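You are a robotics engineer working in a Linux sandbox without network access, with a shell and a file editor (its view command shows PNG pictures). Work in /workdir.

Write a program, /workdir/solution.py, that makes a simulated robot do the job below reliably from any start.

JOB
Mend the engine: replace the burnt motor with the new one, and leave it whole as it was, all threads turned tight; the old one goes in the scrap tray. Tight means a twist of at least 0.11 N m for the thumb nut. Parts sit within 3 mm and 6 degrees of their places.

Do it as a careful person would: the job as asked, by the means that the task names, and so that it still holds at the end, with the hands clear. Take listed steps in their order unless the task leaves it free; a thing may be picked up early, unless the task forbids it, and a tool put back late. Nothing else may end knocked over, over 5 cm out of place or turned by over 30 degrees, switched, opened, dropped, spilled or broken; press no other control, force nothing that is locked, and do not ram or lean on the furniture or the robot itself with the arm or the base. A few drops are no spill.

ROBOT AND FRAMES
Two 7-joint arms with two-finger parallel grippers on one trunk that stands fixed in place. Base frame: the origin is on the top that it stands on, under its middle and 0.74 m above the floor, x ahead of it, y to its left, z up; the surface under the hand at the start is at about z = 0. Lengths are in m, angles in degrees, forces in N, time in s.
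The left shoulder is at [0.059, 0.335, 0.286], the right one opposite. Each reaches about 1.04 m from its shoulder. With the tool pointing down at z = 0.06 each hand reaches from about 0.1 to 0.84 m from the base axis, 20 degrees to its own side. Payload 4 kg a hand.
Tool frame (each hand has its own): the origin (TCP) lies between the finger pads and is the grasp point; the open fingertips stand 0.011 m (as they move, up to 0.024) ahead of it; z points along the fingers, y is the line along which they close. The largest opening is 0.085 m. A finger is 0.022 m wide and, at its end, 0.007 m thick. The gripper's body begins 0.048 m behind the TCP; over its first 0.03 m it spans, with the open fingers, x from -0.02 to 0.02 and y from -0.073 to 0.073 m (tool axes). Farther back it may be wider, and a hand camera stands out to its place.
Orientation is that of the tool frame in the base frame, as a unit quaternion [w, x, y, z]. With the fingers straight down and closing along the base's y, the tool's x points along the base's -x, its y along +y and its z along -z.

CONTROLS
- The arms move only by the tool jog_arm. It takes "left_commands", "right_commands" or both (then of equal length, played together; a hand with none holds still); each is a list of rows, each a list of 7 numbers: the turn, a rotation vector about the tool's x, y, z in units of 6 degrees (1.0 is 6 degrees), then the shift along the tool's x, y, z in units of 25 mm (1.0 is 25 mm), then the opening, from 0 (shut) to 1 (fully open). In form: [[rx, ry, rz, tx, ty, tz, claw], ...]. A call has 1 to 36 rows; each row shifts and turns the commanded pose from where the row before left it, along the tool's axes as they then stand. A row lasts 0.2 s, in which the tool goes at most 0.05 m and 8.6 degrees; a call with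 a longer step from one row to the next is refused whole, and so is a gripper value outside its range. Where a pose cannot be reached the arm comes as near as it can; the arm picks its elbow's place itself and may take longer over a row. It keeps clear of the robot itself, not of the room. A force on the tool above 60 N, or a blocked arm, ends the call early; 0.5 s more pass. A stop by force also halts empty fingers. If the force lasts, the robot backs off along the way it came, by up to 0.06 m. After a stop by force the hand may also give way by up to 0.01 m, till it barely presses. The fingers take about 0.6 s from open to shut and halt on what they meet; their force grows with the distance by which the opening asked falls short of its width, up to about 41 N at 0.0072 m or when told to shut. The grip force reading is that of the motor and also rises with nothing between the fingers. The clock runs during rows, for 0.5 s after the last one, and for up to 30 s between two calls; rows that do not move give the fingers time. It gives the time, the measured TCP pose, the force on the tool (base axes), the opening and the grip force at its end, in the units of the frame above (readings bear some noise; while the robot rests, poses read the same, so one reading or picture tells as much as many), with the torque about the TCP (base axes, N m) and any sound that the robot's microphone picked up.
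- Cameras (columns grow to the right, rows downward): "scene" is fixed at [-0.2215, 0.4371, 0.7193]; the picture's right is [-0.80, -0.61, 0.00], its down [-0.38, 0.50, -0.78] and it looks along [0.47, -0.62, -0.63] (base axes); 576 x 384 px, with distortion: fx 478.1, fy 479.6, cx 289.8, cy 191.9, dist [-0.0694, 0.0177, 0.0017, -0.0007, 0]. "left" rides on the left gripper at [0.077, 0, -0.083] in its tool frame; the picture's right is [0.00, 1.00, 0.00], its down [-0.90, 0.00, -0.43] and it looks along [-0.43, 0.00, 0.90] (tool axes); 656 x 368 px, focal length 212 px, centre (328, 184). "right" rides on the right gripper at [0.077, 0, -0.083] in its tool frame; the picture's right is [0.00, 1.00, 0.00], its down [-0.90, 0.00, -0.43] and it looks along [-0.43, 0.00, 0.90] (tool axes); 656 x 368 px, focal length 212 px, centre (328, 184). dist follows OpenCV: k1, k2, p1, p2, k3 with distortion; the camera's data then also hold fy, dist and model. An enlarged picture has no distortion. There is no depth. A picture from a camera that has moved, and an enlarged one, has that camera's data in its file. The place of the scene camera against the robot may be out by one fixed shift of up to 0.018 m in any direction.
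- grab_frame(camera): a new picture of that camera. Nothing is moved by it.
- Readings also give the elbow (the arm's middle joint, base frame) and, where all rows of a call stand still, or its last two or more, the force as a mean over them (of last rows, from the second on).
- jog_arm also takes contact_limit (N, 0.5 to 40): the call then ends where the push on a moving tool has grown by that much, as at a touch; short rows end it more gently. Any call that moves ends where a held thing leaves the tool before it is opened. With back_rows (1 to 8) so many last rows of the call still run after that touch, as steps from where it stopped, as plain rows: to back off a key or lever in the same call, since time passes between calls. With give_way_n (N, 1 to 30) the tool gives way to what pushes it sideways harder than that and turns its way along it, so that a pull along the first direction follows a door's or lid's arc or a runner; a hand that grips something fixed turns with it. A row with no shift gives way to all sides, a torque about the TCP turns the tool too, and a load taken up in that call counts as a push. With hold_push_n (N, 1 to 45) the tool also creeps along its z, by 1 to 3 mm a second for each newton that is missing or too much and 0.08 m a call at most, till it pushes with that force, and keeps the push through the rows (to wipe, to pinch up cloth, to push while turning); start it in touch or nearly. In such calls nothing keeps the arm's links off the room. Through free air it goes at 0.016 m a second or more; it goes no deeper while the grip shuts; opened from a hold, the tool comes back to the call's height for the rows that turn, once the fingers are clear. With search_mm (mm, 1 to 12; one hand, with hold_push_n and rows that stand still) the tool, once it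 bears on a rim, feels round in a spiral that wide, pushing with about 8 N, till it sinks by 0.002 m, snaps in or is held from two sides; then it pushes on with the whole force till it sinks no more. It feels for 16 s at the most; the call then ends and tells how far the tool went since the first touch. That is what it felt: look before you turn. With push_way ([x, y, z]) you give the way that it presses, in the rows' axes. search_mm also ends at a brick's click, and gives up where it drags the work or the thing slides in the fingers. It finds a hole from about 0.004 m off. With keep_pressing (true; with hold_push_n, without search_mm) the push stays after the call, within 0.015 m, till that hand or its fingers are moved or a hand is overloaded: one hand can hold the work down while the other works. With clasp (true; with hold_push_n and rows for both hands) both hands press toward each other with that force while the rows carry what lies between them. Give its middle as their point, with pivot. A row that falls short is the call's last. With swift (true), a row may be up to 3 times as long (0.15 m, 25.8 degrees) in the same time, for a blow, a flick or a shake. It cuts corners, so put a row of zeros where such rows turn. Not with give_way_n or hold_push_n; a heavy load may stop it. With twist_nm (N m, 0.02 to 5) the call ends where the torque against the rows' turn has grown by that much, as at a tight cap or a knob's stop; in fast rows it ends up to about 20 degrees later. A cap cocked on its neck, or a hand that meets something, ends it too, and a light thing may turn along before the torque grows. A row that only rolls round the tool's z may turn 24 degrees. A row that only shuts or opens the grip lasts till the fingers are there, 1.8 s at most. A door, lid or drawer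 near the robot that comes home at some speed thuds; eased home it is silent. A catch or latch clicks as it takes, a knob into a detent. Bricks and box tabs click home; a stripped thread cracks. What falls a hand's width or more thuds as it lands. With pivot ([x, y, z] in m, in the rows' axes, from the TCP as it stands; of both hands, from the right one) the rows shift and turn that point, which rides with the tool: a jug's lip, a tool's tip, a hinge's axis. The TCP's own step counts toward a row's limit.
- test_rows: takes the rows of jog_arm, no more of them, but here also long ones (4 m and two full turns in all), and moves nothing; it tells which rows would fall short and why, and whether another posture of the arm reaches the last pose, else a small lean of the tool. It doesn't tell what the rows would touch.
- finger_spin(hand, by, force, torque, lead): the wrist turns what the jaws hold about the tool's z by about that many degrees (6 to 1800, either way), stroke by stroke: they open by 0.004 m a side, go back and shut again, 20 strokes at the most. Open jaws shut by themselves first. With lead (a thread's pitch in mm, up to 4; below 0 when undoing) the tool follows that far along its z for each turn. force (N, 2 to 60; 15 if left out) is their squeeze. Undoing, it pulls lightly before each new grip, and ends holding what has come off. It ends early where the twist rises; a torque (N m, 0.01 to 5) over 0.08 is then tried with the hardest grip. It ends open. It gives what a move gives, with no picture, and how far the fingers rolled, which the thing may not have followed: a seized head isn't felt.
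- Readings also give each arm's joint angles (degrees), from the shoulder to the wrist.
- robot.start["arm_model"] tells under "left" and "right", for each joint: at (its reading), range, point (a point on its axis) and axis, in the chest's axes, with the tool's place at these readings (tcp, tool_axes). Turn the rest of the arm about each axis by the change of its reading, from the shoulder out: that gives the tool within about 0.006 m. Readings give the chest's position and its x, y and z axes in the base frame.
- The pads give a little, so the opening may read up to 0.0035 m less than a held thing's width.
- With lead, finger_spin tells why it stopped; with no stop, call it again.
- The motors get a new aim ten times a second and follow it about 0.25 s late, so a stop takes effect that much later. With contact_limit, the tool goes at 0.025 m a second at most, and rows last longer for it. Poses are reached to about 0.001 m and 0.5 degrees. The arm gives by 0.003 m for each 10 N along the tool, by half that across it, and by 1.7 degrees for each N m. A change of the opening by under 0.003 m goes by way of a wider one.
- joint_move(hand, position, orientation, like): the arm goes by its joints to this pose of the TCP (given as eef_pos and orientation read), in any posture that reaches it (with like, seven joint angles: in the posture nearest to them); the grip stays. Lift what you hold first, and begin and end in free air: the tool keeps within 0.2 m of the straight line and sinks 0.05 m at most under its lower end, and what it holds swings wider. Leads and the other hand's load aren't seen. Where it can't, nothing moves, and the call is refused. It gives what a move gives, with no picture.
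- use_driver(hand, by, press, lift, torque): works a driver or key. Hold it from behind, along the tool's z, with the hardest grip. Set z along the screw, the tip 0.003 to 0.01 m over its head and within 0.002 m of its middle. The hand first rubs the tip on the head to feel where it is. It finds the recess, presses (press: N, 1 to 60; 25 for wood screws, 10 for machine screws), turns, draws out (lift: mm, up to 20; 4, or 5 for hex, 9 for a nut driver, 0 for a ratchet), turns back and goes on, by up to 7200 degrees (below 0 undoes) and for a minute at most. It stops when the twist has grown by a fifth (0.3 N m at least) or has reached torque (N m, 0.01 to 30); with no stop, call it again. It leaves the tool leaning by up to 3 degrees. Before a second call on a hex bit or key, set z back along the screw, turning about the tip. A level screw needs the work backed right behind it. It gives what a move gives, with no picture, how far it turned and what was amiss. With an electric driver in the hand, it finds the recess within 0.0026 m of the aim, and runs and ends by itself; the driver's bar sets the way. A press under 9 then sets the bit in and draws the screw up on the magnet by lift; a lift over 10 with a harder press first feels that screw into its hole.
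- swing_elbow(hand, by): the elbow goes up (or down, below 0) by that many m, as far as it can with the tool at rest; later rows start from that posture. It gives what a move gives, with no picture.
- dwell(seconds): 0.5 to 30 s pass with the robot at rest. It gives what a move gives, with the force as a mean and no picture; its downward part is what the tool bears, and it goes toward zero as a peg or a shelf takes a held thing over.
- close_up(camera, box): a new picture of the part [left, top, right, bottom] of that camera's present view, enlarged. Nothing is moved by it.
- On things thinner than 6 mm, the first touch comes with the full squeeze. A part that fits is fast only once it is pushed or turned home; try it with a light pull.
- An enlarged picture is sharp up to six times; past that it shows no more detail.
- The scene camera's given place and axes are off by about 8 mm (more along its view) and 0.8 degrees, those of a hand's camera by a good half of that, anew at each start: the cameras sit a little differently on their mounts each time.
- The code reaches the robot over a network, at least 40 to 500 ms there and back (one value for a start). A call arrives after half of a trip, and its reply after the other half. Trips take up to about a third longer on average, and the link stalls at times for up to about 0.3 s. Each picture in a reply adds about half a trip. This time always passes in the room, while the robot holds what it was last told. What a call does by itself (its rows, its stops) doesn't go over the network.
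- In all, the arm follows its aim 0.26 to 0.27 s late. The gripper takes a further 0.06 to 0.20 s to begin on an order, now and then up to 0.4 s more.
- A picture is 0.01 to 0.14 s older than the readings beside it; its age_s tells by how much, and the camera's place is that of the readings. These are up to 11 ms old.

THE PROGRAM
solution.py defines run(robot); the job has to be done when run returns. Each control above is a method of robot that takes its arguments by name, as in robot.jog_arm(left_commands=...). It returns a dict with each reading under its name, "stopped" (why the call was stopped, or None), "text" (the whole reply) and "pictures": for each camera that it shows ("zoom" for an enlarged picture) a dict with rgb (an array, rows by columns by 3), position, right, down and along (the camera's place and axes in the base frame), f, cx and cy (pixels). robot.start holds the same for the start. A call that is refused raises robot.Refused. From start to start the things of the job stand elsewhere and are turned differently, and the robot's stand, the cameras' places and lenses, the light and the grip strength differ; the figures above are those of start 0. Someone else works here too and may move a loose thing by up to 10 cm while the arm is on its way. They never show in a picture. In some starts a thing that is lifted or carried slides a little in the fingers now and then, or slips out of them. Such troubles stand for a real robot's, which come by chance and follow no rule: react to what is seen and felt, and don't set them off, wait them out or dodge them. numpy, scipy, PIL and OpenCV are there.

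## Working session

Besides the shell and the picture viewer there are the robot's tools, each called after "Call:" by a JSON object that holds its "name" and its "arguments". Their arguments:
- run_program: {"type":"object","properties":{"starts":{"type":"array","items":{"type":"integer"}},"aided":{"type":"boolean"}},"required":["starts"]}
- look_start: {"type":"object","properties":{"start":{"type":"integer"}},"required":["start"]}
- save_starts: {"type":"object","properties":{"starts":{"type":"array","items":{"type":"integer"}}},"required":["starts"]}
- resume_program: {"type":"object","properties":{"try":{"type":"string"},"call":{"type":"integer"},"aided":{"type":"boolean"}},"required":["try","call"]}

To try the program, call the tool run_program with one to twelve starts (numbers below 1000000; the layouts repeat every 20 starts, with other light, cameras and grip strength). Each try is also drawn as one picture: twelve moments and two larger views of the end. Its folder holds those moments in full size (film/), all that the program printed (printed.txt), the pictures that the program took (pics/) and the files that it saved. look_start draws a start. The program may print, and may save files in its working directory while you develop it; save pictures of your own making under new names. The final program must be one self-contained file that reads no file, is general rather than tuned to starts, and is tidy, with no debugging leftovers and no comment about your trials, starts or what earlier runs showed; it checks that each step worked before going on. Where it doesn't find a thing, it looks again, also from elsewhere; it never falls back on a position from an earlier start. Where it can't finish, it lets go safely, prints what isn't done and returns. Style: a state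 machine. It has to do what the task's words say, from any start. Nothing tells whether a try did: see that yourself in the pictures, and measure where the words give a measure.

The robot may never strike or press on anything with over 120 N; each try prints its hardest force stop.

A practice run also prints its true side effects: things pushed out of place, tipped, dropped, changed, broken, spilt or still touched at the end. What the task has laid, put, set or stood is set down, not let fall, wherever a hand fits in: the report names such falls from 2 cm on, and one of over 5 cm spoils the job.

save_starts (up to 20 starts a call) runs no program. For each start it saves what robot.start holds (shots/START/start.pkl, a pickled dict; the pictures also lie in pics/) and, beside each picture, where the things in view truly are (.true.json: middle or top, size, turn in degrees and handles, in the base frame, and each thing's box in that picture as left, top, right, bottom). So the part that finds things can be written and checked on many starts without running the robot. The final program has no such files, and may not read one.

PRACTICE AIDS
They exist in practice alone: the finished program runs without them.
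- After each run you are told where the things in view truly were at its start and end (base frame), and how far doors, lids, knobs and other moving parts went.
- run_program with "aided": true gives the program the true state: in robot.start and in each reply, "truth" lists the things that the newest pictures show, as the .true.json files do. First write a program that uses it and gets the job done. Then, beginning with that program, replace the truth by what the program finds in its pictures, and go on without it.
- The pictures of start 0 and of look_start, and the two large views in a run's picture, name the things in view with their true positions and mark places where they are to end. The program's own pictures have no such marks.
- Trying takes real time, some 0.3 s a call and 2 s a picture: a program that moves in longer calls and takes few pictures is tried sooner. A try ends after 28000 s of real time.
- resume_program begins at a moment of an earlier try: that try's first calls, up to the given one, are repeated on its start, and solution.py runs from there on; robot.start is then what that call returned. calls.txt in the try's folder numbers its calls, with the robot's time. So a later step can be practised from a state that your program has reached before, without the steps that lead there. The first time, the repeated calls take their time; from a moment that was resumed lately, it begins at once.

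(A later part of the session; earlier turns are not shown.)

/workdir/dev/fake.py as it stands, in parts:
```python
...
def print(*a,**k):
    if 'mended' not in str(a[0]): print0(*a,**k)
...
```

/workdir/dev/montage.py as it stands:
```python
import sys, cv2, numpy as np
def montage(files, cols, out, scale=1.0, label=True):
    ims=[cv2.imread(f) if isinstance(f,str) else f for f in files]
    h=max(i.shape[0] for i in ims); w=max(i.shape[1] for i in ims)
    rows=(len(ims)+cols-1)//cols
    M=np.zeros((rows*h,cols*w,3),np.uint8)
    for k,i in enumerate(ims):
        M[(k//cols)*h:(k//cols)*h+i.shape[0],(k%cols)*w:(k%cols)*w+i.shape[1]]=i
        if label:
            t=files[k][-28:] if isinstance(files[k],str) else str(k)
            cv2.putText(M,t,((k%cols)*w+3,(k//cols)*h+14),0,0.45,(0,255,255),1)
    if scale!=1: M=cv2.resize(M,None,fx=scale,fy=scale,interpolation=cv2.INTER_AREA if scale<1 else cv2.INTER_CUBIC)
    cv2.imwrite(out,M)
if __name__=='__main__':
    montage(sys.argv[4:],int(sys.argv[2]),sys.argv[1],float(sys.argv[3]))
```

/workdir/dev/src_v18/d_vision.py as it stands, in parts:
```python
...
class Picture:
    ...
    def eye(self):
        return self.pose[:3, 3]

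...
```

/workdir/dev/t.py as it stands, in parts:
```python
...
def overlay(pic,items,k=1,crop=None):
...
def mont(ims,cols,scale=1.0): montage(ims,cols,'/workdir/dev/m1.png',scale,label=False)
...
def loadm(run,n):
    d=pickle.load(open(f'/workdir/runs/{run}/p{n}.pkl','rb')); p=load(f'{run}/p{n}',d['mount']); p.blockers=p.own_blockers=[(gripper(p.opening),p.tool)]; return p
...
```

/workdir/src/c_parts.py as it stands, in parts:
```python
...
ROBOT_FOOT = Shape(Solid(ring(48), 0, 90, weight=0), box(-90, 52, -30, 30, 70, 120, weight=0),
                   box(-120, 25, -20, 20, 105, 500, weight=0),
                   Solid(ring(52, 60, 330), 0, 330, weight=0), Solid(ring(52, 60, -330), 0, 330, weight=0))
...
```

```bash
cd /workdir && grep -n "" runs/019_start21/log.txt | awk -F: '/PICK rear nut #4[23]/{f=1} f' | head -60 | cut -c1-250; echo ......; grep "^!!" runs/019_start21/log.txt | cut -c1-150 | uniq -c
```

```text
421:PICK rear nut #434 t 696.2
422:    #437 700.4 l 12r w38  at [419.  381.3 112.1] [-90.   -0.1  -0.1] f[-0.3, 0.1, 0.7] tz0.01 o37.6 q[-150, -36, -120, 117, -41, 51, 143] 
423:  FIT confirm rear nut pics [438] n 110 marks [0.78, 0.78, 0.78] [420.3 379.7   8. ] yaw -89.8 tilt 0.1 | ERR [ 0.3 -0.3 -0. ] true yaw -71.0 tilt 0 cpu 0.1
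424:    #439 704.8 l 18r w38 {'contact_limit': 6} at [422.9 379.4  26.4] [-90.    0.   -0.2] f[-0.1, 0.0, 0.2] tz0.0 o37.6 q[-158, -45, -131, 121, -56, 40, 155] 
425:    #440 705.6 l 1r w38  at [419.7 379.8  26.2] [-89.4   0.2  -0.2] f[0.0, 0.7, 0.0] tz0.0 o37.6 q[-158, -45, -131, 122, -56, 40, 155] 
426:    #441 706.8 l 1r w0  at [419.8 379.7  26.3] [-89.4   0.2  -0.2] f[0.8, 0.8, 0.1] tz-0.01 o21.6 q[-158, -45, -131, 122, -56, 40, 155] 
427:    #442 708.0 l 3r w0 {'contact_limit': 7} at [420. 379.  41.] [-89.5   0.   -0.2] f[0.3, -0.9, -1.0] tz0.01 o21.6 q[-156, -44, -129, 121, -54, 42, 153] 
428:  HOLD 0.022 True [ 0.   0.  26.3] [ 0.  0. -0.]
429:FIT rear nut #442 t 708.0
430:    test_rows  row 10, 11 (row 10: the arm would meet the robot's body; short by 0.019 m and 8.0 degrees; another posture of the arm reaches the last pose)
431:    test_rows  row 10, 11 (row 10: the arm would meet the robot's body; short by 0.035 m and 16.0 degrees; another posture of the arm reaches the last pose)
432:    test_rows  row 10, 11 (row 10: the arm would meet the robot's body; short by 0.02 m and 7.0 degrees; another posture of the arm reaches the last pose)
433:    #447 714.0 l 26r w0  at [187.  137.2 200.8] [70.6 -0.4 -0.2] f[-0.8, -0.2, 0.7] tz-0.02 o21.6 q[-84, -78, -38, 130, -43, 118, -19] 
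434:!! FIT, rear nut: the hand did not get there (out of reach)
435:RECOVER rear nut #447 t 714.0
436:    #448 714.8 l 1r w0  at [187.  137.4 201. ] [70.5 -0.2 -0.1] f[0.3, 0.3, 0.3] tz-0.03 o21.6 q[-84, -78, -38, 130, -43, 118, -19] 
437:FIT rear nut #448 t 714.8
438:    test_rows  row 1, 2 (row 1: the arm would meet the robot's body; short by 0.042 m and 18.0 degrees; another posture of the arm reaches the last pose)
439:    test_rows  row 1, 2 (row 1: the arm would meet the robot's body; short by 0.042 m and 18.0 degrees; another posture of the arm reaches the last pose)
440:    test_rows  row 1, 2, 3 (row 1: the arm would meet the robot's body; short by 0.02 m and 10.0 degrees; another posture of the arm reaches the last pose)
441:    test_rows  row 1, 2, 3 (row 1: the arm would meet the robot's body; short by 0.035 m and 18.0 degrees; another posture of the arm reaches the last pose)
442:    test_rows  row 1, 2, 3, 4 (row 1: the arm would meet the robot's body; short by 0.02 m and 10.0 degrees; another posture of the arm reaches the last pose)
443:    test_rows  row 3, 4 (row 3: the arm would meet the robot's body; short by 0.006 m and 1.0 degrees; another posture of the arm reaches the last pose)
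444:    test_rows  row 1, 2, 3, 4 (row 1: the arm would meet the robot's body; short by 0.04 m and 10.0 degrees; another posture of the arm reaches the last pose)
445:    test_rows  row 3, 4, 5 (row 3: the arm would meet the robot's body; short by 0.008 m and 1.0 degrees; another posture of the arm reaches the last pose)
446:!! FIT, rear nut: there is no clear way for the hand
447:RECOVER rear nut #456 t 714.8
448:    #457 716.3 l 1r w0  at [187.  137.3 201. ] [70.5 -0.2 -0.1] f[-0.8, 0.8, -0.5] tz-0.02 o21.6 q[-84, -78, -38, 130, -43, 118, -19] 
449:FIT rear nut #457 t 716.3
450:    test_rows  row 1, 2 (row 1: the arm would meet the robot's body; short by 0.042 m and 18.0 degrees; another posture of the arm reaches the last pose)
451:    test_rows  row 1, 2 (row 1: the arm would meet the robot's body; short by 0.042 m and 18.0 degrees; another posture of the arm reaches the last pose)
452:    test_rows  row 1, 2, 3 (row 1: the arm would meet the robot's body; short by 0.02 m and 10.0 degrees; another posture of the arm reaches the last pose)
453:    test_rows  row 1, 2, 3 (row 1: the arm would meet the robot's body; short by 0.035 m and 18.0 degrees; another posture of the arm reaches the last pose)
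454:    test_rows  row 1, 2, 3, 4 (row 1: the arm would meet the robot's body; short by 0.02 m and 10.0 degrees; another posture of the arm reaches the last pose)
455:    test_rows  row 3, 4 (row 3: the arm would meet the robot's body; short by 0.006 m and 1.0 degrees; another posture of the arm reaches the last pose)
456:    test_rows  row 1, 2, 3, 4 (row 1: the arm would meet the robot's body; short by 0.04 m and 10.0 degrees; another posture of the arm reaches the last pose)
457:    test_rows  row 3, 4, 5 (row 3: the arm would meet the robot's body; short by 0.008 m and 1.0 degrees; another posture of the arm reaches the last pose)
458:!! FIT, rear nut: there is no clear way for the hand
459:RECOVER rear nut #465 t 716.3
460:    #466 718.0 l 1r w0  at [187.  137.3 201. ] [70.5 -0.2 -0.1] f[-0.1, -0.4, 0.6] tz0.03 o21.6 q[-84, -78, -38, 130, -43, 118, -19] 
461:FIT rear nut #466 t 718.0
462:    test_rows  row 1, 2 (row 1: the arm would meet the robot's body; short by 0.042 m and 18.0 degrees; another posture of the arm reaches the last pose)
463:    test_rows  row 1, 2 (row 1: the arm would meet the robot's body; short by 0.042 m and 18.0 degrees; another posture of the arm reaches the last pose)
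464:    test_rows  row 1, 2, 3 (row 1: the arm would meet the robot's body; short by 0.02 m and 10.0 degrees; another posture of the arm reaches the last pose)
465:    test_rows  row 1, 2, 3 (row 1: the arm would meet the robot's body; short by 0.035 m and 18.0 degrees; another posture of the arm reaches the last pose)
466:    test_rows  row 1, 2, 3, 4 (row 1: the arm would meet the robot's body; short by 0.02 m and 10.0 degrees; another posture of the arm reaches the last pose)
467:    test_rows  row 3, 4 (row 3: the arm would meet the robot's body; short by 0.006 m and 1.0 degrees; another posture of the arm reaches the last pose)
468:    test_rows  row 1, 2, 3, 4 (row 1: the arm would meet the robot's body; short by 0.04 m and 10.0 degrees; another posture of the arm reaches the last pose)
469:    test_rows  row 3, 4, 5 (row 3: the arm would meet the robot's body; short by 0.008 m and 1.0 degrees; another posture of the arm reaches the last pose)
470:!! FIT, rear nut: there is no clear way for the hand
471:RECOVER rear nut #474 t 718.0
472:    #475 719.5 l 1r w0  at [187.  137.3 201. ] [70.5 -0.2 -0.1] f[0.2, 1.1, 0.1] tz0.0 o21.6 q[-84, -78, -38, 130, -43, 118, -19] 
473:FIT rear nut #475 t 719.5
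474:    test_rows  row 1, 2 (row 1: the arm would meet the robot's body; short by 0.042 m and 18.0 degrees; another posture of the arm reaches the last pose)
475:    test_rows  row 1, 2 (row 1: the arm would meet the robot's body; short by 0.042 m and 18.0 degrees; another posture of the arm reaches the last pose)
476:    test_rows  row 1, 2, 3 (row 1: the arm would meet the robot's body; short by 0.02 m and 10.0 degrees; another posture of the arm reaches the last pose)
477:    test_rows  row 1, 2, 3 (row 1: the arm would meet the robot's body; short by 0.035 m and 18.0 degrees; another posture of the arm reaches the last pose)
478:    test_rows  row 1, 2, 3, 4 (row 1: the arm would meet the robot's body; short by 0.02 m and 10.0 degrees; another posture of the arm reaches the last pose)
479:    test_rows  row 3, 4 (row 3: the arm would meet the robot's body; short by 0.006 m and 1.0 degrees; another posture of the arm reaches the last pose)
480:    test_rows  row 1, 2, 3, 4 (row 1: the arm would meet the robot's body; short by 0.04 m and 10.0 degrees; another posture of the arm reaches the last pose)
......
      1 !! PICK, clamp: the fingers met something on the way in
      1 !! FIT, rear nut: the hand did not get there (out of reach)
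     13 !! FIT, rear nut: there is no clear way for the hand
      1 !! Not done: the rear nut is not known to be fitted.
      1 !! Not done: the front nut is not known to be fitted.
```

```bash
cd /workdir && head -120 runs/019_start37/log.txt | cut -c1-230; echo ......; grep "^!!" runs/019_start37/log.txt | cut -c1-150 | uniq -c
```

```text
SURVEY None #1 t 0.0
    #2 3.9 r 15r w85  at [ 379.3 -503.4  380.8] [89.8  0.2 -0. ] f[0.8, 0.6, 0.8] tz-0.01 o85.1 q[-35, 7, -7, 86, 1, 88, 118] 
    #3 4.7 r 1r w85  at [ 380.  -498.6  380.4] [-270.    -0.2   -0. ] f[0.2, -0.7, -1.1] tz0.01 o85.1 q[-34, 7, -7, 86, 1, 87, 117] 
    #4 7.3 l 9r w85  at [249.1  31.4 359.7] [-180.     0.1   -0. ] f[-0.1, 0.3, 0.3] tz-0.02 o84.9 q[21, 9, -42, 90, 6, 84, 116] 
    #6 9.8 l 6r w85  at [228.3  16.8 179.8] [-179.4    0.1    0. ] f[0.4, -0.2, 0.0] tz0.0 o84.9 q[31, 21, -40, 113, 17, 52, 100] 
    #8 13.2 l 12r w85  at [229.4  69.4 281.4] [-89.7  -0.4  -0.2] f[-1.3, -0.1, -0.2] tz-0.02 o84.9 q[31, 3, -27, 109, 2, 68, 31] 
    #10 16.8 l 13r w85  at [137.4  19.2 177.8] [0.6 0.3 0.1] f[0.8, 0.5, -0.8] tz0.04 o84.9 q[56, 14, -24, 119, 7, 49, -84] 
    #12 20.4 l 13r w85  at [157.8  69.4 171. ] [-90.   -0.2   0.1] f[-1.4, -1.3, 0.2] tz-0.01 o84.9 q[34, 11, -40, 126, 10, 46, 10] 
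    #14 23.8 l 12r w85  at [179.1  38.4 268.8] [-179.    -0.2    0.1] f[0.1, -0.8, -0.5] tz0.01 o84.9 q[16, 9, -57, 109, 8, 66, 103] 
  CAL 5 [-2.5  1.5  0. ] [-0.01  0.19  0.11] engine [180.3  19.5] -89.6
  FIT confirm leaflet pics [5] n 328 marks [0.69, 0.69, 0.68] [457.4  92.  133. ] yaw -75.3 tilt 0.1 | ERR [0.4 9.  0. ] true yaw -76.0 tilt 0 cpu 0.1
  FIT confirm service board pics [5] n 3748 marks [0.73, 0.73, 0.6] [179.8  50.3  10.7] yaw -89.6 tilt 0.1 | ERR [-0.2  0.3 -0.3] true yaw -90.0 tilt 0 cpu 0.1
  FIT confirm scrap tray pics [5] n 328 marks [0.78, 0.78, 0.66] [ 179. -130.   19.] yaw -89.6 tilt 0.3 | ERR [-1.  0.  0.] true yaw -90.0 tilt 0 cpu 0.1
    #17 29.0 l 15r w85  at [445.9 483.6 259.1] [-89.9   0.   -0. ] f[0.1, -0.5, 0.3] tz-0.02 o84.9 q[-28, 18, -9, 95, 3, 68, 109] 
FIND new motor #18 t 29.0
    #21 32.5 l 11r w85  at [229.7 197.8 241.4] [-89.7   0.3  -0.2] f[-1.1, 0.1, -0.4] tz-0.03 o84.9 q[-7, -10, -37, 126, -6, 62, 62] 
    #22 33.3 l 1r w85  at [229.5 200.3 240.4] [-89.2  -0.2   0.2] f[0.5, -0.1, 0.4] tz0.0 o84.9 q[-7, -10, -36, 126, -7, 62, 64] 
  FIT locate new motor pics [23] n 932160 marks [0.27, 0.23, 0.23, 0.2] [249.1  60.8  12. ] yaw -81.8 tilt 90.0 | ERR [179.1  38.8  -0. ] true yaw 81.0 tilt 90 cpu 12.5
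    #26 48.5 l 6r w85  at [299.7  61.4 121.7] [-89.6   0.1  -0.1] f[0.5, 0.1, -0.4] tz-0.01 o84.9 q[22, 27, -35, 117, 23, 42, 18] 
    #30 54.5 l 24r w85  at [300.3  60.6 122. ] [-269.6   -0.2   -0. ] f[0.5, -0.2, 0.1] tz-0.01 o84.9 q[59, 23, 14, 118, -9, 40, -129] 
  FIT locate new motor pics [27, 31] n 14016 marks [0.17, 0.17, 0.09, 0.09] [231.4  60.8  24.8] yaw 89.9 tilt 111.7 cpu 1.6
    #34 58.0 l 4r w85  at [245.8  81.7 227.2] [-269.8    0.2   -0.3] f[0.9, 0.3, -0.4] tz-0.02 o84.9 q[67, 6, 15, 117, -1, 58, -142] 
    #38 59.8 l 3r w85  at [145.5  79.5 228.2] [-269.8   -0.     0.2] f[-0.3, -0.1, 0.6] tz0.01 o84.9 q[76, 0, 5, 123, 0, 58, -161] 
  FIT locate new motor pics [35, 39] n 14016 marks [0.13, 0.13, 0.11, 0.1] [180.7  82.2 126.7] yaw 91.3 tilt 89.0 | ERR [110.7  60.2 114.7] true yaw 81.0 tilt 90 cpu 1.5
    #42 63.0 l 3r w85  at [127.9 170.1 239.6] [-269.8   -0.2    0.1] f[-0.3, -0.3, -0.1] tz-0.02 o84.9 q[73, -15, 5, 132, 1, 63, -159] 
  FIT locate new motor pics [43] n 1017792 marks [0.51, 0.4, 0.36, 0.32] [70.1 22.2 12. ] yaw 83.1 tilt 90.0 | ERR [0.1 0.2 0. ] true yaw 81.0 tilt 90 cpu 13.1
  FIT locate new motor pics [43] n 26 marks [0.0, 0.0] [180.3  20.5  65. ] yaw -89.6 tilt 0.0 | ERR [110.3  -1.5  53. ] true yaw 81.0 tilt 90 cpu 0.0
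    #46 78.6 l 6r w85  at [ 64.1  86.2 121.1] [45.6  0.3 -0.2] f[0.4, 0.0, -1.1] tz0.03 o84.9 q[87, 11, -2, 137, 1, 32, -136] 
    #50 81.1 l 7r w85  at [111.7  72.5 122.4] [ 0.3 -0.2  0.5] f[0.0, 0.1, -0.2] tz0.02 o84.9 q[69, 13, -10, 134, 3, 33, -82] 
  FIT locate new motor pics [47, 51] n 14016 marks [0.59, 0.59, 0.44, 0.41] [69.4 22.  11.2] yaw 81.3 tilt 92.3 | ERR [-0.6 -0.  -0.8] true yaw 81.0 tilt 90 cpu 1.5
PICK new motor #51 t 81.1
MAKE_ROOM new motor #51 t 81.1
!! MAKE_ROOM, new motor: there is no way to take hold of it
RECOVER new motor #51 t 81.1
    #52 97.6 l 1r w85  at [111.6  72.6 122.5] [ 0.6 -0.2  0.5] f[0.1, 0.0, -0.8] tz-0.02 o84.9 q[69, 13, -10, 134, 3, 33, -82] 
    #53 100.1 l 9r w85 {'contact_limit': 7} at [111.6  72.8 168.8] [ 0.6 -0.2  0.3] f[-0.6, 1.3, 0.4] tz0.01 o84.9 q[68, 6, -11, 130, 1, 44, -80] 
FIND new motor #53 t 100.1
    #56 101.6 l 3r w85  at [ 68.3  72.  241.5] [ 0.   0.1 -0. ] f[-0.5, -0.5, -0.3] tz-0.01 o84.9 q[72, -2, -16, 121, -1, 60, -87] 
  FIT locate new motor pics [57] n 1013184 marks [0.34, 0.29, 0.28, 0.28] [67.9 22.9 13. ] yaw 80.4 tilt 0.1 | ERR [-2.1  0.9  1. ] true yaw 81.0 tilt 90 cpu 12.8
  FIT locate new motor pics [57] n 26 marks [0.0, 0.0] [180.3  20.5  56. ] yaw -89.6 tilt 0.0 | ERR [110.3  -1.5  44. ] true yaw 81.0 tilt 90 cpu 0.0
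    #60 116.2 l 3r w85  at [ 69.1  74.1 162. ] [ 0.5  0.1 -0.1] f[0.4, 0.2, -0.4] tz0.01 o84.9 q[72, 7, -17, 131, 3, 42, -92] 
    #64 118.2 l 4r w85  at [107.1 -26.2 122.7] [ 0.5  0.2 -0.1] f[0.5, 0.3, 0.9] tz0.0 o84.9 q[72, 23, -14, 118, 8, 40, -92] 
  FIT locate new motor pics [61, 65] n 14016 marks [0.42, 0.4, 0.29, 0.24] [69.3 22.  12.7] yaw 81.6 tilt 91.7 | ERR [-0.7 -0.   0.7] true yaw 81.0 tilt 90 cpu 1.3
    #68 121.0 l 2r w85  at [117.6 -65.1 132.8] [ 0.5 -0.5  0.2] f[0.7, -0.4, -0.6] tz0.02 o84.9 q[71, 26, -14, 110, 8, 44, -90] 
    #72 122.7 l 3r w85  at [ 118.4 -167.7  130.4] [ 0.1  0.1 -0.1] f[-0.3, 0.2, -0.2] tz-0.02 o84.9 q[76, 37, -12, 90, 9, 54, -91] 
  FIT locate new motor pics [69, 73] n 14016 marks [0.11, 0.08, 0.05, 0.04] [ 123.1 -103.5   23.6] yaw 90.6 tilt 95.2 cpu 1.4
    #76 125.9 l 4r w85  at [ 180.2 -128.3  239.5] [ 0.6 -0.1  0.3] f[0.2, -0.2, -0.4] tz-0.02 o84.9 q[66, 26, -13, 86, 6, 68, -81] 
  FIT locate new motor pics [77] n 1197120 marks [0.3, 0.28, 0.24, 0.24] [69.4 22.1 12. ] yaw 77.8 tilt 90.0 | ERR [-0.6  0.1 -0. ] true yaw 81.0 tilt 90 cpu 14.2
  FIT locate new motor pics [77] n 26 marks [0.08, 0.07] [183.5  22.2 128.1] yaw -90.4 tilt 2.3 | ERR [113.5   0.2 116.1] true yaw 81.0 tilt 90 cpu 0.1
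    #80 142.1 l 5r w85  at [172.5  43.7 228.4] [ 0.6  0.  -0.3] f[0.5, 0.9, 1.1] tz0.0 o84.9 q[57, 6, -13, 116, 2, 58, -71] 
    #84 143.7 l 3r w85  at [170.8 142.9 229.1] [ 0.  -0.3  0.1] f[0.1, 0.0, 0.1] tz-0.02 o84.9 q[50, -7, -8, 128, -1, 58, -57] 
  FIT locate new motor pics [81, 85] n 14016 marks [0.16, 0.1, 0.1, 0.1] [172.1  83.9 107.6] yaw 91.8 tilt 91.5 | ERR [102.1  61.9  95.6] true yaw 81.0 tilt 90 cpu 1.3
    #88 146.2 l 1r w85  at [176.8 126.9 243.7] [ 0.5  0.6 -0.1] f[0.0, -1.5, 0.8] tz0.02 o84.9 q[50, -5, -9, 124, 0, 62, -60] 
    #92 147.8 l 3r w85  at [176.2  27.7 243. ] [ 0.   0.1 -0. ] f[-1.1, 0.3, 0.0] tz0.0 o84.9 q[56, 7, -15, 112, 2, 61, -71] 
  FIT locate new motor pics [89, 93] n 14016 marks [0.13, 0.1, 0.06, 0.05] [190.5  72.6 140.5] yaw 90.1 tilt 21.1 | ERR [120.5  50.6 128.5] true yaw 81.0 tilt 90 cpu 1.4
    #96 150.4 l 1r w85  at [195.6  44.4 230.5] [ 0.6 -0.1  0.1] f[0.7, 0.5, -0.1] tz0.03 o84.9 q[52, 7, -13, 114, 2, 59, -67] 
    #100 152.0 l 3r w85  at [194.  143.2 228.8] [ 0.6 -0.3 -0. ] f[0.0, 0.2, 1.0] tz0.0 o84.9 q[45, -5, -8, 127, -1, 58, -53] 
  FIT locate new motor pics [97, 101] n 14016 marks [0.18, 0.16, 0.16, 0.15] [191.7  81.1 115.9] yaw 93.7 tilt 19.1 | ERR [121.7  59.1 103.9] true yaw 81.0 tilt 90 cpu 1.3
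    #104 155.8 l 7r w85  at [215.7 133.4 238.7] [45.4  0.4 -0.1] f[0.2, 0.0, 0.2] tz-0.01 o84.9 q[41, -2, -10, 122, 0, 60, -96] 
  FIT locate new motor pics [105] n 990528 marks [0.31, 0.23, 0.23, 0.19] [243.1 171.9  21.5] yaw 89.8 tilt 179.9 | ERR [173.1 149.9   9.5] true yaw 81.0 tilt 90 cpu 11.4
  FIT locate new motor pics [105] n 26 marks [0.0, 0.0] [180.3  20.5  89. ] yaw -89.6 tilt 0.0 | ERR [110.3  -1.5  77. ] true yaw 81.0 tilt 90 cpu 0.0
    #108 169.5 l 5r w85  at [305.8 166.1 131. ] [45.   0.  -0.1] f[-0.2, 0.0, 1.0] tz0.02 o84.9 q[34, 15, 1, 128, 0, 37, -78] 
    #112 171.8 l 6r w85  at [284.8 120.3 132.1] [ 0.7 -0.2  0.3] f[-0.4, 0.7, 0.1] tz0.02 o84.9 q[33, 16, -11, 126, 4, 38, -48] 
  FIT locate new motor pics [109, 113] n 14016 marks [0.16, 0.12, 0.11, 0.1] [253.4 164.   20.5] yaw 90.7 tilt 174.4 cpu 1.2
    #116 175.0 l 4r w85  at [207.9 103.8 246.8] [ 0.1  0.1 -0.5] f[0.1, 0.3, -0.2] tz0.0 o84.9 q[40, 0, -17, 119, 0, 61, -57] 
    #120 176.7 l 3r w85  at [210.2 205.4 245.8] [ 0.7 -0.3 -0. ] f[-1.4, -0.4, -0.3] tz0.0 o84.9 q[32, -12, -6, 129, -2, 63, -37] 
  FIT locate new motor pics [117, 121] n 14016 marks [0.15, 0.14, 0.12, 0.1] [198.6 145.5 134.9] yaw -178.6 tilt 165.8 | ERR [128.6 123.5 122.9] true yaw 81.0 tilt 90 cpu 1.4
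    #124 180.4 l 5r w85  at [329.1 174.9 122.9] [0.  0.3 0.3] f[0.0, 0.3, -0.1] tz-0.02 o84.9 q[28, 18, -2, 126, 1, 36, -31] 
    #128 184.5 l 15r w85  at [279.5 226.2 123.8] [-89.5  -0.2  -0.1] f[0.7, 0.9, -0.8] tz-0.01 o84.9 q[8, 11, -20, 137, 7, 32, 57] 
  FIT locate new motor pics [125, 129] n 14016 marks [0.36, 0.18, 0.17, 0.17] [336.8 232.4   4.5] yaw 104.8 tilt 172.4 cpu 1.3
    #132 190.4 l 11r w85  at [160.   31.2 167.5] [-89.5   0.2   0. ] f[-0.4, 0.4, -0.4] tz-0.02 o84.9 q[40, 16, -38, 121, 14, 47, 3] 
    #133 192.0 l 1r w85  at [156.5  30.  171.3] [-89.6   0.2   0. ] f[0.0, 0.2, 0.5] tz0.0 o84.9 q[40, 16, -39, 120, 13, 48, 3] 
    #137 196.0 l 14r w85  at [104.3  81.1 130.8] [ 0.2  0.  -0.2] f[0.2, 0.3, -0.7] tz-0.03 o84.9 q[58, 12, -26, 135, 9, 35, -90] 
  FIT locate new motor pics [134, 138] n 14016 marks [0.08, 0.07, 0.06, 0.06] [105.8  26.5  13.2] yaw 167.6 tilt 13.8 | ERR [35.8  4.5  1.2] true yaw 81.0 tilt 90 cpu 1.2
    #141 199.5 l 6r w85  at [281.   71.7 241. ] [ 0.6 -0.1  0.3] f[-0.4, 0.4, -0.4] tz0.02 o84.9 q[34, 10, -17, 109, 3, 61, -53] 
  FIT locate new motor pics [142] n 866688 marks [0.22, 0.14, 0.1, 0.09] [250.4 163.8  21.5] yaw 92.3 tilt 180.0 cpu 9.3
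  FIT locate new motor pics [142] n 26 marks [0.0, 0.0] [180.3  20.5 110. ] yaw -89.6 tilt 0.0 cpu 0.0
    #145 211.9 l 8r w85  at [328.9 319.3 236.7] [ 0.3 -0.1 -0.1] f[-0.5, -0.2, 0.8] tz-0.01 o84.9 q[6, 0, 4, 121, 0, 59, -2] 
  FIT locate new motor pics [146] n 341568 marks [0.21, 0.15, 0.13, 0.11] [193.  274.6  21.2] yaw 2.5 tilt 179.9 cpu 3.7
    #149 218.0 l 7r w85  at [256.9 282.8 133. ] [-44.8  -0.1   0. ] f[0.5, 0.7, 0.0] tz-0.02 o84.9 q[11, 4, -2, 142, 0, 33, 32] 
    #153 220.3 l 6r w85  at [244.1 233.7 130.2] [-89.8   0.4  -0.2] f[1.3, -0.4, 0.1] tz-0.03 o84.9 q[16, 6, -12, 142, 3, 33, 59] 
  FIT locate new motor pics [150, 154] n 14016 marks [0.05, 0.05, 0.04, 0.03] [192.5 269.1  20. ] yaw -178.6 tilt 167.9 cpu 1.2
    #157 225.6 l 11r w85  at [477.4 452.1 234.6] [-89.7  -0.2   0.1] f[-0.4, -0.9, 0.2] tz-0.01 o84.9 q[-10, 21, 10, 94, -4, 65, 110] 
    #158 226.4 l 1r w85  at [476.8 451.9 240.4] [-89.6  -0.3  -0. ] f[0.1, -0.2, 0.0] tz0.0 o84.9 q[-10, 21, 10, 94, -4, 66, 110] 
  FIT locate new motor pics [159] n 159744 marks [0.11, 0.11, 0.1, 0.1] [575.4 604.9  12. ] yaw 0.7 tilt 90.0 cpu 2.0
PICK new motor #159 t 226.4
MAKE_ROOM new motor #159 t 226.4
!! MAKE_ROOM, new motor: there is no way to take hold of it
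RECOVER new motor #159 t 226.4
    #160 240.1 l 1r w85  at [476.8 451.9 240.2] [-89.6  -0.3   0.2] f[0.9, -0.6, -0.7] tz0.0 o84.9 q[-10, 21, 10, 94, -4, 66, 110] 
    #161 242.5 l 9r w85 {'contact_limit': 7} at [476.6 450.6 287.4] [-89.6  -0.3  -0. ] f[0.3, 0.4, -0.5] tz0.0 o84.9 q[-10, 18, 10, 88, -3, 74, 109] 
FIND new motor #161 t 242.5
    #164 247.5 l 16r w85  at [123.2  22.7 237.4] [-89.4   0.3   0. ] f[0.2, -0.1, -0.2] tz-0.03 o84.9 q[43, 9, -40, 113, 6, 60, 4] 
    #165 248.3 l 1r w85  at [117.6  23.  240.2] [-89.9   0.3   0. ] f[0.4, -0.4, 0.4] tz0.0 o84.9 q[43, 8, -40, 113, 6, 61, 4] 
  FIT locate new motor pics [166] n 942144 marks [0.36, 0.34, 0.32, 0.32] [67.4 23.2 13. ] yaw 81.1 tilt 179.9 | ERR [-2.6  1.2  1. ] true yaw 81.0 tilt 90 cpu 9.3
  FIT locate new motor pics [166] n 26 marks [0.07, 0.06] [183.2  15.8 115.7] yaw -87.4 tilt 6.8 | ERR [113.2  -6.2 103.7] true yaw 81.0 tilt 90 cpu 0.1
    #169 259.6 l 3r w85  at [116.6  25.  163.8] [-89.4  -0.2   0.1] f[0.1, -0.1, -0.1] tz0.0 o84.9 q[48, 16, -38, 122, 14, 46, -5] 
    #173 263.5 l 14r w85  at [107.2  72.1 122. ] [ 0.1  0.  -0.1] f[-0.1, -0.2, -0.8] tz-0.01 o84.9 q[62, 14, -21, 134, 9, 33, -90] 
  FIT locate new motor pics [170, 174] n 14016 marks [0.51, 0.51, 0.33, 0.3] [69.3 21.8 11.1] yaw 81.4 tilt 92.5 | ERR [-0.7 -0.2 -0.9] true yaw 81.0 tilt 90 cpu 1.2
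PICK new motor #174 t 263.5
MAKE_ROOM new motor #174 t 263.5
!! MAKE_ROOM, new motor: there is no way to take hold of it
RECOVER new motor #174 t 263.5
    #175 270.3 l 1r w85  at [107.3  71.9 122.5] [ 0.  -0.1 -0.2] f[0.8, 0.7, -0.4] tz0.0 o84.9 q[62, 14, -21, 134, 9, 33, -90] 
    #176 272.7 l 9r w85 {'contact_limit': 7} at [107.5  72.  167.6] [ 0.  -0.1 -0.2] f[-0.7, -0.1, -0.6] tz-0.01 o84.9 q[59, 7, -22, 130, 4, 44, -84] 
FIND new motor #176 t 272.7
    #179 274.2 l 3r w85  at [ 67.6  71.1 240.3] [ 0.5 -0.1 -0.1] f[0.3, -0.4, 0.2] tz-0.03 o84.9 q[62, -1, -26, 121, -1, 60, -88] 
  FIT locate new motor pics [180] n 1012416 marks [0.34, 0.33, 0.28, 0.27] [68.  23.1 13. ] yaw 80.7 tilt 0.1 | ERR [-2.   1.1  1. ] true yaw 81.0 tilt 90 cpu 10.2
  FIT locate new motor pics [180] n 26 marks [0.0, 0.0] [180.3  20.5  56. ] yaw -89.6 tilt 0.0 | ERR [110.3  -1.5  44. ] true yaw 81.0 tilt 90 cpu 0.0
    #183 286.0 l 3r w85  at [ 69.4  75.8 161.4] [0.5 0.2 0.1] f[0.6, 0.4, 0.1] tz-0.02 o84.9 q[63, 8, -27, 131, 5, 42, -94] 
    #184 286.8 l 1r w85  at [ 67.5  71.8 163.5] [ 0.5 -0.   0.1] f[0.6, 0.0, 0.0] tz-0.03 o84.9 q[64, 8, -27, 130, 5, 43, -94] 
    #188 289.4 l 4r w85  at [108.1 -25.2 121.5] [0.5 0.1 0.1] f[-0.6, -1.5, 0.2] tz-0.01 o84.9 q[66, 24, -22, 118, 13, 40, -96] 
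  FIT locate new motor pics [185, 189] n 14016 marks [0.45, 0.45, 0.33, 0.29] [69.2 22.  12.2] yaw 81.3 tilt 91.8 | ERR [-0.8  0.   0.2] true yaw 81.0 tilt 90 cpu 1.2
    #192 292.2 l 2r w85  at [116.1 -67.2 132.2] [0.  0.  0.1] f[-0.3, 0.1, -0.4] tz0.02 o84.9 q[66, 27, -21, 109, 13, 46, -95] 
    #196 293.9 l 3r w85  at [ 117.5 -168.1  132.6] [ 0.5  0.1 -0.3] f[0.4, -0.7, 0.2] tz-0.02 o84.9 q[72, 38, -19, 89, 14, 55, -96] 
  FIT locate new motor pics [193, 197] n 14016 marks [0.11, 0.1, 0.07, 0.06] [ 121.9 -103.5   20.1] yaw 93.5 tilt 91.3 cpu 1.3
    #200 297.9 l 4r w85  at [ 181.1 -128.2  242.5] [ 0.5 -0.3  0.1] f[-0.2, 0.1, 0.3] tz0.01 o84.9 q[62, 27, -21, 85, 10, 69, -84] 
    #201 298.7 l 1r w85  at [ 181.1 -131.2  239. ] [ 0.5 -0.3 -0. ] f[0.0, 0.0, 0.0] tz0.01 o84.9 q[62, 28, -21, 85, 10, 69, -84] 
  FIT locate new motor pics [202] n 1068096 marks [0.31, 0.28, 0.26, 0.25] [69.5 22.3 12. ] yaw 77.7 tilt 90.0 | ERR [-0.5  0.3 -0. ] true yaw 81.0 tilt 90 cpu 11.8
  FIT locate new motor pics [202] n 26 marks [0.09, 0.07] [184.3  21.  129.4] yaw -90.4 tilt 2.2 | ERR [114.3  -1.  117.4] true yaw 81.0 tilt 90 cpu 0.1
......
     14 !! MAKE_ROOM, new motor: there is no way to take hold of it
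      1 !! Not done: the burnt motor is not known to be scrapped.
      1 !! Not done: the new motor is not known to be fitted.
      1 !! Not done: the rear nut is not known to be fitted.
      1 !! Not done: the front nut is not known to be fitted.
```

```bash
cd /workdir && sed -n 15,70p runs/019_start38/log.txt | cut -c1-230; echo ......; grep "^!!" runs/019_start38/log.txt | cut -c1-150 | uniq -c
```

```text
  FIT confirm scrap tray pics [6] n 328 marks [0.8, 0.8, 0.71] [ 180.  -129.2   19.2] yaw -89.6 tilt 0.3 | ERR [-0.   0.8  0.2] true yaw -90.0 tilt 0 cpu 0.1
    #19 39.8 l 15r w85  at [449.2 481.6 258.5] [-89.8  -0.2   0.1] f[0.6, -0.2, -0.2] tz0.0 o85.0 q[-68, 47, -89, 93, 46, 87, 66] 
FIND new motor #20 t 39.8
    #23 44.8 l 11r w85  at [228.  200.  239.1] [-89.8   0.2   0.1] f[0.2, 0.6, 0.2] tz0.01 o85.0 q[-64, 18, -117, 126, 19, 64, 27] 
  FIT locate new motor pics [24] n 722496 marks [0.48, 0.45, 0.45, 0.43] [47.7 98.4 13. ] yaw -131.9 tilt 180.0 | ERR [-2.3 -1.6 -0. ] true yaw -132.0 tilt 0 cpu 9.7
    #27 58.8 l 6r w85  at [ 97.3  98.5 161.7] [-89.6   0.1  -0.2] f[0.0, 0.3, 0.2] tz-0.01 o85.0 q[-52, -7, -123, 134, -9, 43, 24] 
    #31 66.9 l 25r w85  at [ -4.7  95.  124.7] [-269.8   -0.3    0.2] f[-0.7, -0.8, 0.0] tz0.0 o85.0 q[-68, -10, -166, 137, -5, 32, 176] 
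  FIT locate new motor pics [28, 32] n 14016 marks [0.59, 0.5, 0.5, 0.45] [ 50.6 100.2  13.7] yaw -132.0 tilt 2.3 | ERR [0.6 0.2 0.7] true yaw -132.0 tilt 0 cpu 1.4
UNSCREW front nut #32 t 66.9
    REFUSED test_rows the rows must be a list of 1 to 36 entries
!! UNSCREW, front nut: test_rows was refused: the rows must be a list of 1 to 36 entries
RECOVER front nut #33 t 66.9
    #34 71.5 l 1r w38  at [ -4.3  95.1 124.9] [-269.7   -0.3    0.3] f[-0.2, -0.5, 0.1] tz0.0 o37.5 q[-68, -10, -166, 137, -5, 32, 176] 
    #35 74.3 l 9r w38 {'contact_limit': 7} at [ -3.6  96.4 168.4] [-269.7   -0.3    0.3] f[-0.4, -1.2, -0.1] tz0.01 o37.5 q[-58, -4, -156, 133, -3, 43, 174] 
UNSCREW front nut #35 t 74.3
    REFUSED test_rows the rows must be a list of 1 to 36 entries
!! UNSCREW, front nut: test_rows was refused: the rows must be a list of 1 to 36 entries
RECOVER front nut #36 t 74.3
    #37 76.3 l 1r w38  at [ -3.6  96.4 168.2] [-269.7   -0.3    0.3] f[-1.0, 0.9, -0.1] tz0.0 o37.5 q[-58, -4, -156, 133, -3, 43, 174] 
    #38 79.1 l 9r w38 {'contact_limit': 7} at [ -3.6  96.2 213.2] [-269.7   -0.3    0.3] f[-0.7, -1.4, -0.1] tz0.02 o37.5 q[-55, 2, -155, 127, 1, 54, 169] 
UNSCREW front nut #38 t 79.1
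    REFUSED test_rows the rows must be a list of 1 to 36 entries
!! UNSCREW, front nut: test_rows was refused: the rows must be a list of 1 to 36 entries
RECOVER front nut #39 t 79.1
    #40 81.0 l 1r w38  at [ -3.5  96.3 213. ] [-269.7   -0.3    0.3] f[-0.8, 0.4, 0.1] tz-0.03 o37.5 q[-55, 2, -155, 127, 1, 54, 169] 
    #41 83.9 l 9r w38 {'contact_limit': 7} at [ -3.9  95.7 259.1] [-269.7   -0.3    0.3] f[-0.1, 0.3, 1.1] tz-0.05 o37.5 q[-42, 6, -146, 121, 4, 64, 165] 
UNSCREW front nut #41 t 83.9
    REFUSED test_rows the rows must be a list of 1 to 36 entries
!! UNSCREW, front nut: test_rows was refused: the rows must be a list of 1 to 36 entries
RECOVER front nut #42 t 83.9
    #43 85.8 l 1r w38  at [ -4.   95.7 259.1] [-269.7   -0.3    0.3] f[0.2, -0.3, -0.5] tz0.03 o37.5 q[-42, 6, -146, 121, 4, 64, 165] 
    #44 88.6 l 9r w38 {'contact_limit': 7} at [ -3.1  94.9 302.9] [-269.7   -0.3    0.3] f[-0.4, 0.4, -0.1] tz0.01 o37.5 q[-37, 9, -143, 114, 6, 73, 161] 
UNSCREW front nut #44 t 88.6
    REFUSED test_rows the rows must be a list of 1 to 36 entries
!! UNSCREW, front nut: test_rows was refused: the rows must be a list of 1 to 36 entries
RECOVER front nut #45 t 88.6
    #46 90.6 l 1r w38  at [ -3.4  94.9 302.5] [-269.7   -0.3    0.3] f[-0.5, -0.4, 0.2] tz-0.01 o37.5 q[-37, 9, -143, 114, 5, 73, 161] 
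    #47 93.4 l 9r w38 {'contact_limit': 7} at [ -3.3  96.6 349.1] [-269.7   -0.3    0.3] f[-0.2, -0.2, 0.0] tz-0.01 o37.5 q[-32, 11, -142, 107, 7, 82, 158] 
UNSCREW front nut #47 t 93.4
    REFUSED test_rows the rows must be a list of 1 to 36 entries
!! UNSCREW, front nut: test_rows was refused: the rows must be a list of 1 to 36 entries
RECOVER front nut #48 t 93.4
    #49 95.4 l 1r w38  at [ -3.4  96.6 348.8] [-269.7   -0.3    0.2] f[-0.3, -0.9, 0.0] tz0.0 o37.5 q[-33, 11, -142, 107, 7, 82, 158] 
    #50 98.2 l 9r w38 {'contact_limit': 7} at [ -3.7  97.4 394. ] [-269.7   -0.3    0.3] f[0.8, 0.2, -0.6] tz-0.02 o37.5 q[-31, 12, -142, 99, 7, 90, 157] 
UNSCREW front nut #50 t 98.2
    REFUSED test_rows the rows must be a list of 1 to 36 entries
!! UNSCREW, front nut: test_rows was refused: the rows must be a list of 1 to 36 entries
RECOVER front nut #51 t 98.2
    #52 100.3 l 1r w38  at [ -3.7  97.2 393.9] [-269.7   -0.3    0.3] f[0.5, 0.8, 0.5] tz-0.02 o37.5 q[-31, 12, -142, 99, 7, 90, 157] 
    #53 103.1 l 9r w38 {'contact_limit': 7} at [ -3.5  96.7 438.2] [-269.7   -0.3    0.3] f[0.3, 0.4, -0.8] tz0.03 o37.5 q[-32, 11, -144, 90, 7, 98, 158] 
UNSCREW front nut #53 t 103.1
    REFUSED test_rows the rows must be a list of 1 to 36 entries
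!! UNSCREW, front nut: test_rows was refused: the rows must be a list of 1 to 36 entries
RECOVER front nut #54 t 103.1
    #55 105.0 l 1r w38  at [ -3.4  96.7 437.9] [-269.7   -0.3    0.3] f[0.4, 0.1, -0.5] tz0.01 o37.5 q[-32, 11, -144, 90, 7, 98, 158] 
    #56 107.8 l 9r w38 {'contact_limit': 7} at [ -1.6  97.  483.6] [-269.7   -0.3    0.3] f[0.1, 0.5, 0.0] tz-0.02 o37.5 q[-30, 10, -142, 81, 6, 106, 159] 
......
      9 !! UNSCREW, front nut: test_rows was refused: the rows must be a list of 1 to 36 entries
      1 !! FIT, circuit board: the hand did not get there (stopped in row 17 (left hand): the held thing left the tool; the commanded pose is now the measured
      1 !! The engine is mended, both nuts are tight and the burnt motor is in the scrap tray.
```

```bash
cd /workdir && grep -n "^MOT" -A4 dev/fake.py | cut -c1-700; python3 - <<'E'
import sys; sys.path.insert(0,'dev')
from t import *
ims=[]
for n in (5,23,43,47,51,65):
    p=loadm('019_start37',n); ims.append(overlay(p,[(ROBOT_FOOT,np.eye(4))] if 0 else []))
    print(n,[(t['centre'],t['yaw'],t['tilt']) for t in p.truth if t['name']=='new motor'])
mont(ims,3)
E
```

```text
92:MOT={0:(.271,.145,155,15),1:(.289,.201,94,90),2:(.287,.147,74,90),3:(.275,.119,138,14),4:(.114,.183,-136,0),5:(.192,.224,-173,0),6:(.138,.149,-74,0),7:(.247,.286,-49,0),8:(.092,.116,61,19),9:(.245,.168,82,0),10:(.303,.145,76,0),11:(.282,.128,90,90),12:(.297,-.012,-126,0),13:(.267,.09,154,18),14:(.103,.188,-40,0),15:(.123,.187,18,0),16:(.314,.027,-87,0),17:(.07,.022,81,90),18:(.05,.1,-132,0),19:(.147,.247,109,0)}
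93-def best_of(shape,guesses,pictures,freedom,blur=0,keep=0,pivot=None):
94-    if shape in (ENGINE,NUT_PAIR): return [(0.8,R.b.chassis.pose)]
95-    G=[g for g in guesses if len(g)]
96-    if not G: return []
5 []
23 [([0.07, 0.022, 0.012], 81.0, 90)]
43 [([0.07, 0.022, 0.012], 81.0, 90)]
47 [([0.07, 0.022, 0.012], 81.0, 90)]
51 [([0.07, 0.022, 0.012], 81.0, 90)]
65 [([0.07, 0.022, 0.012], 81.0, 90)]
```

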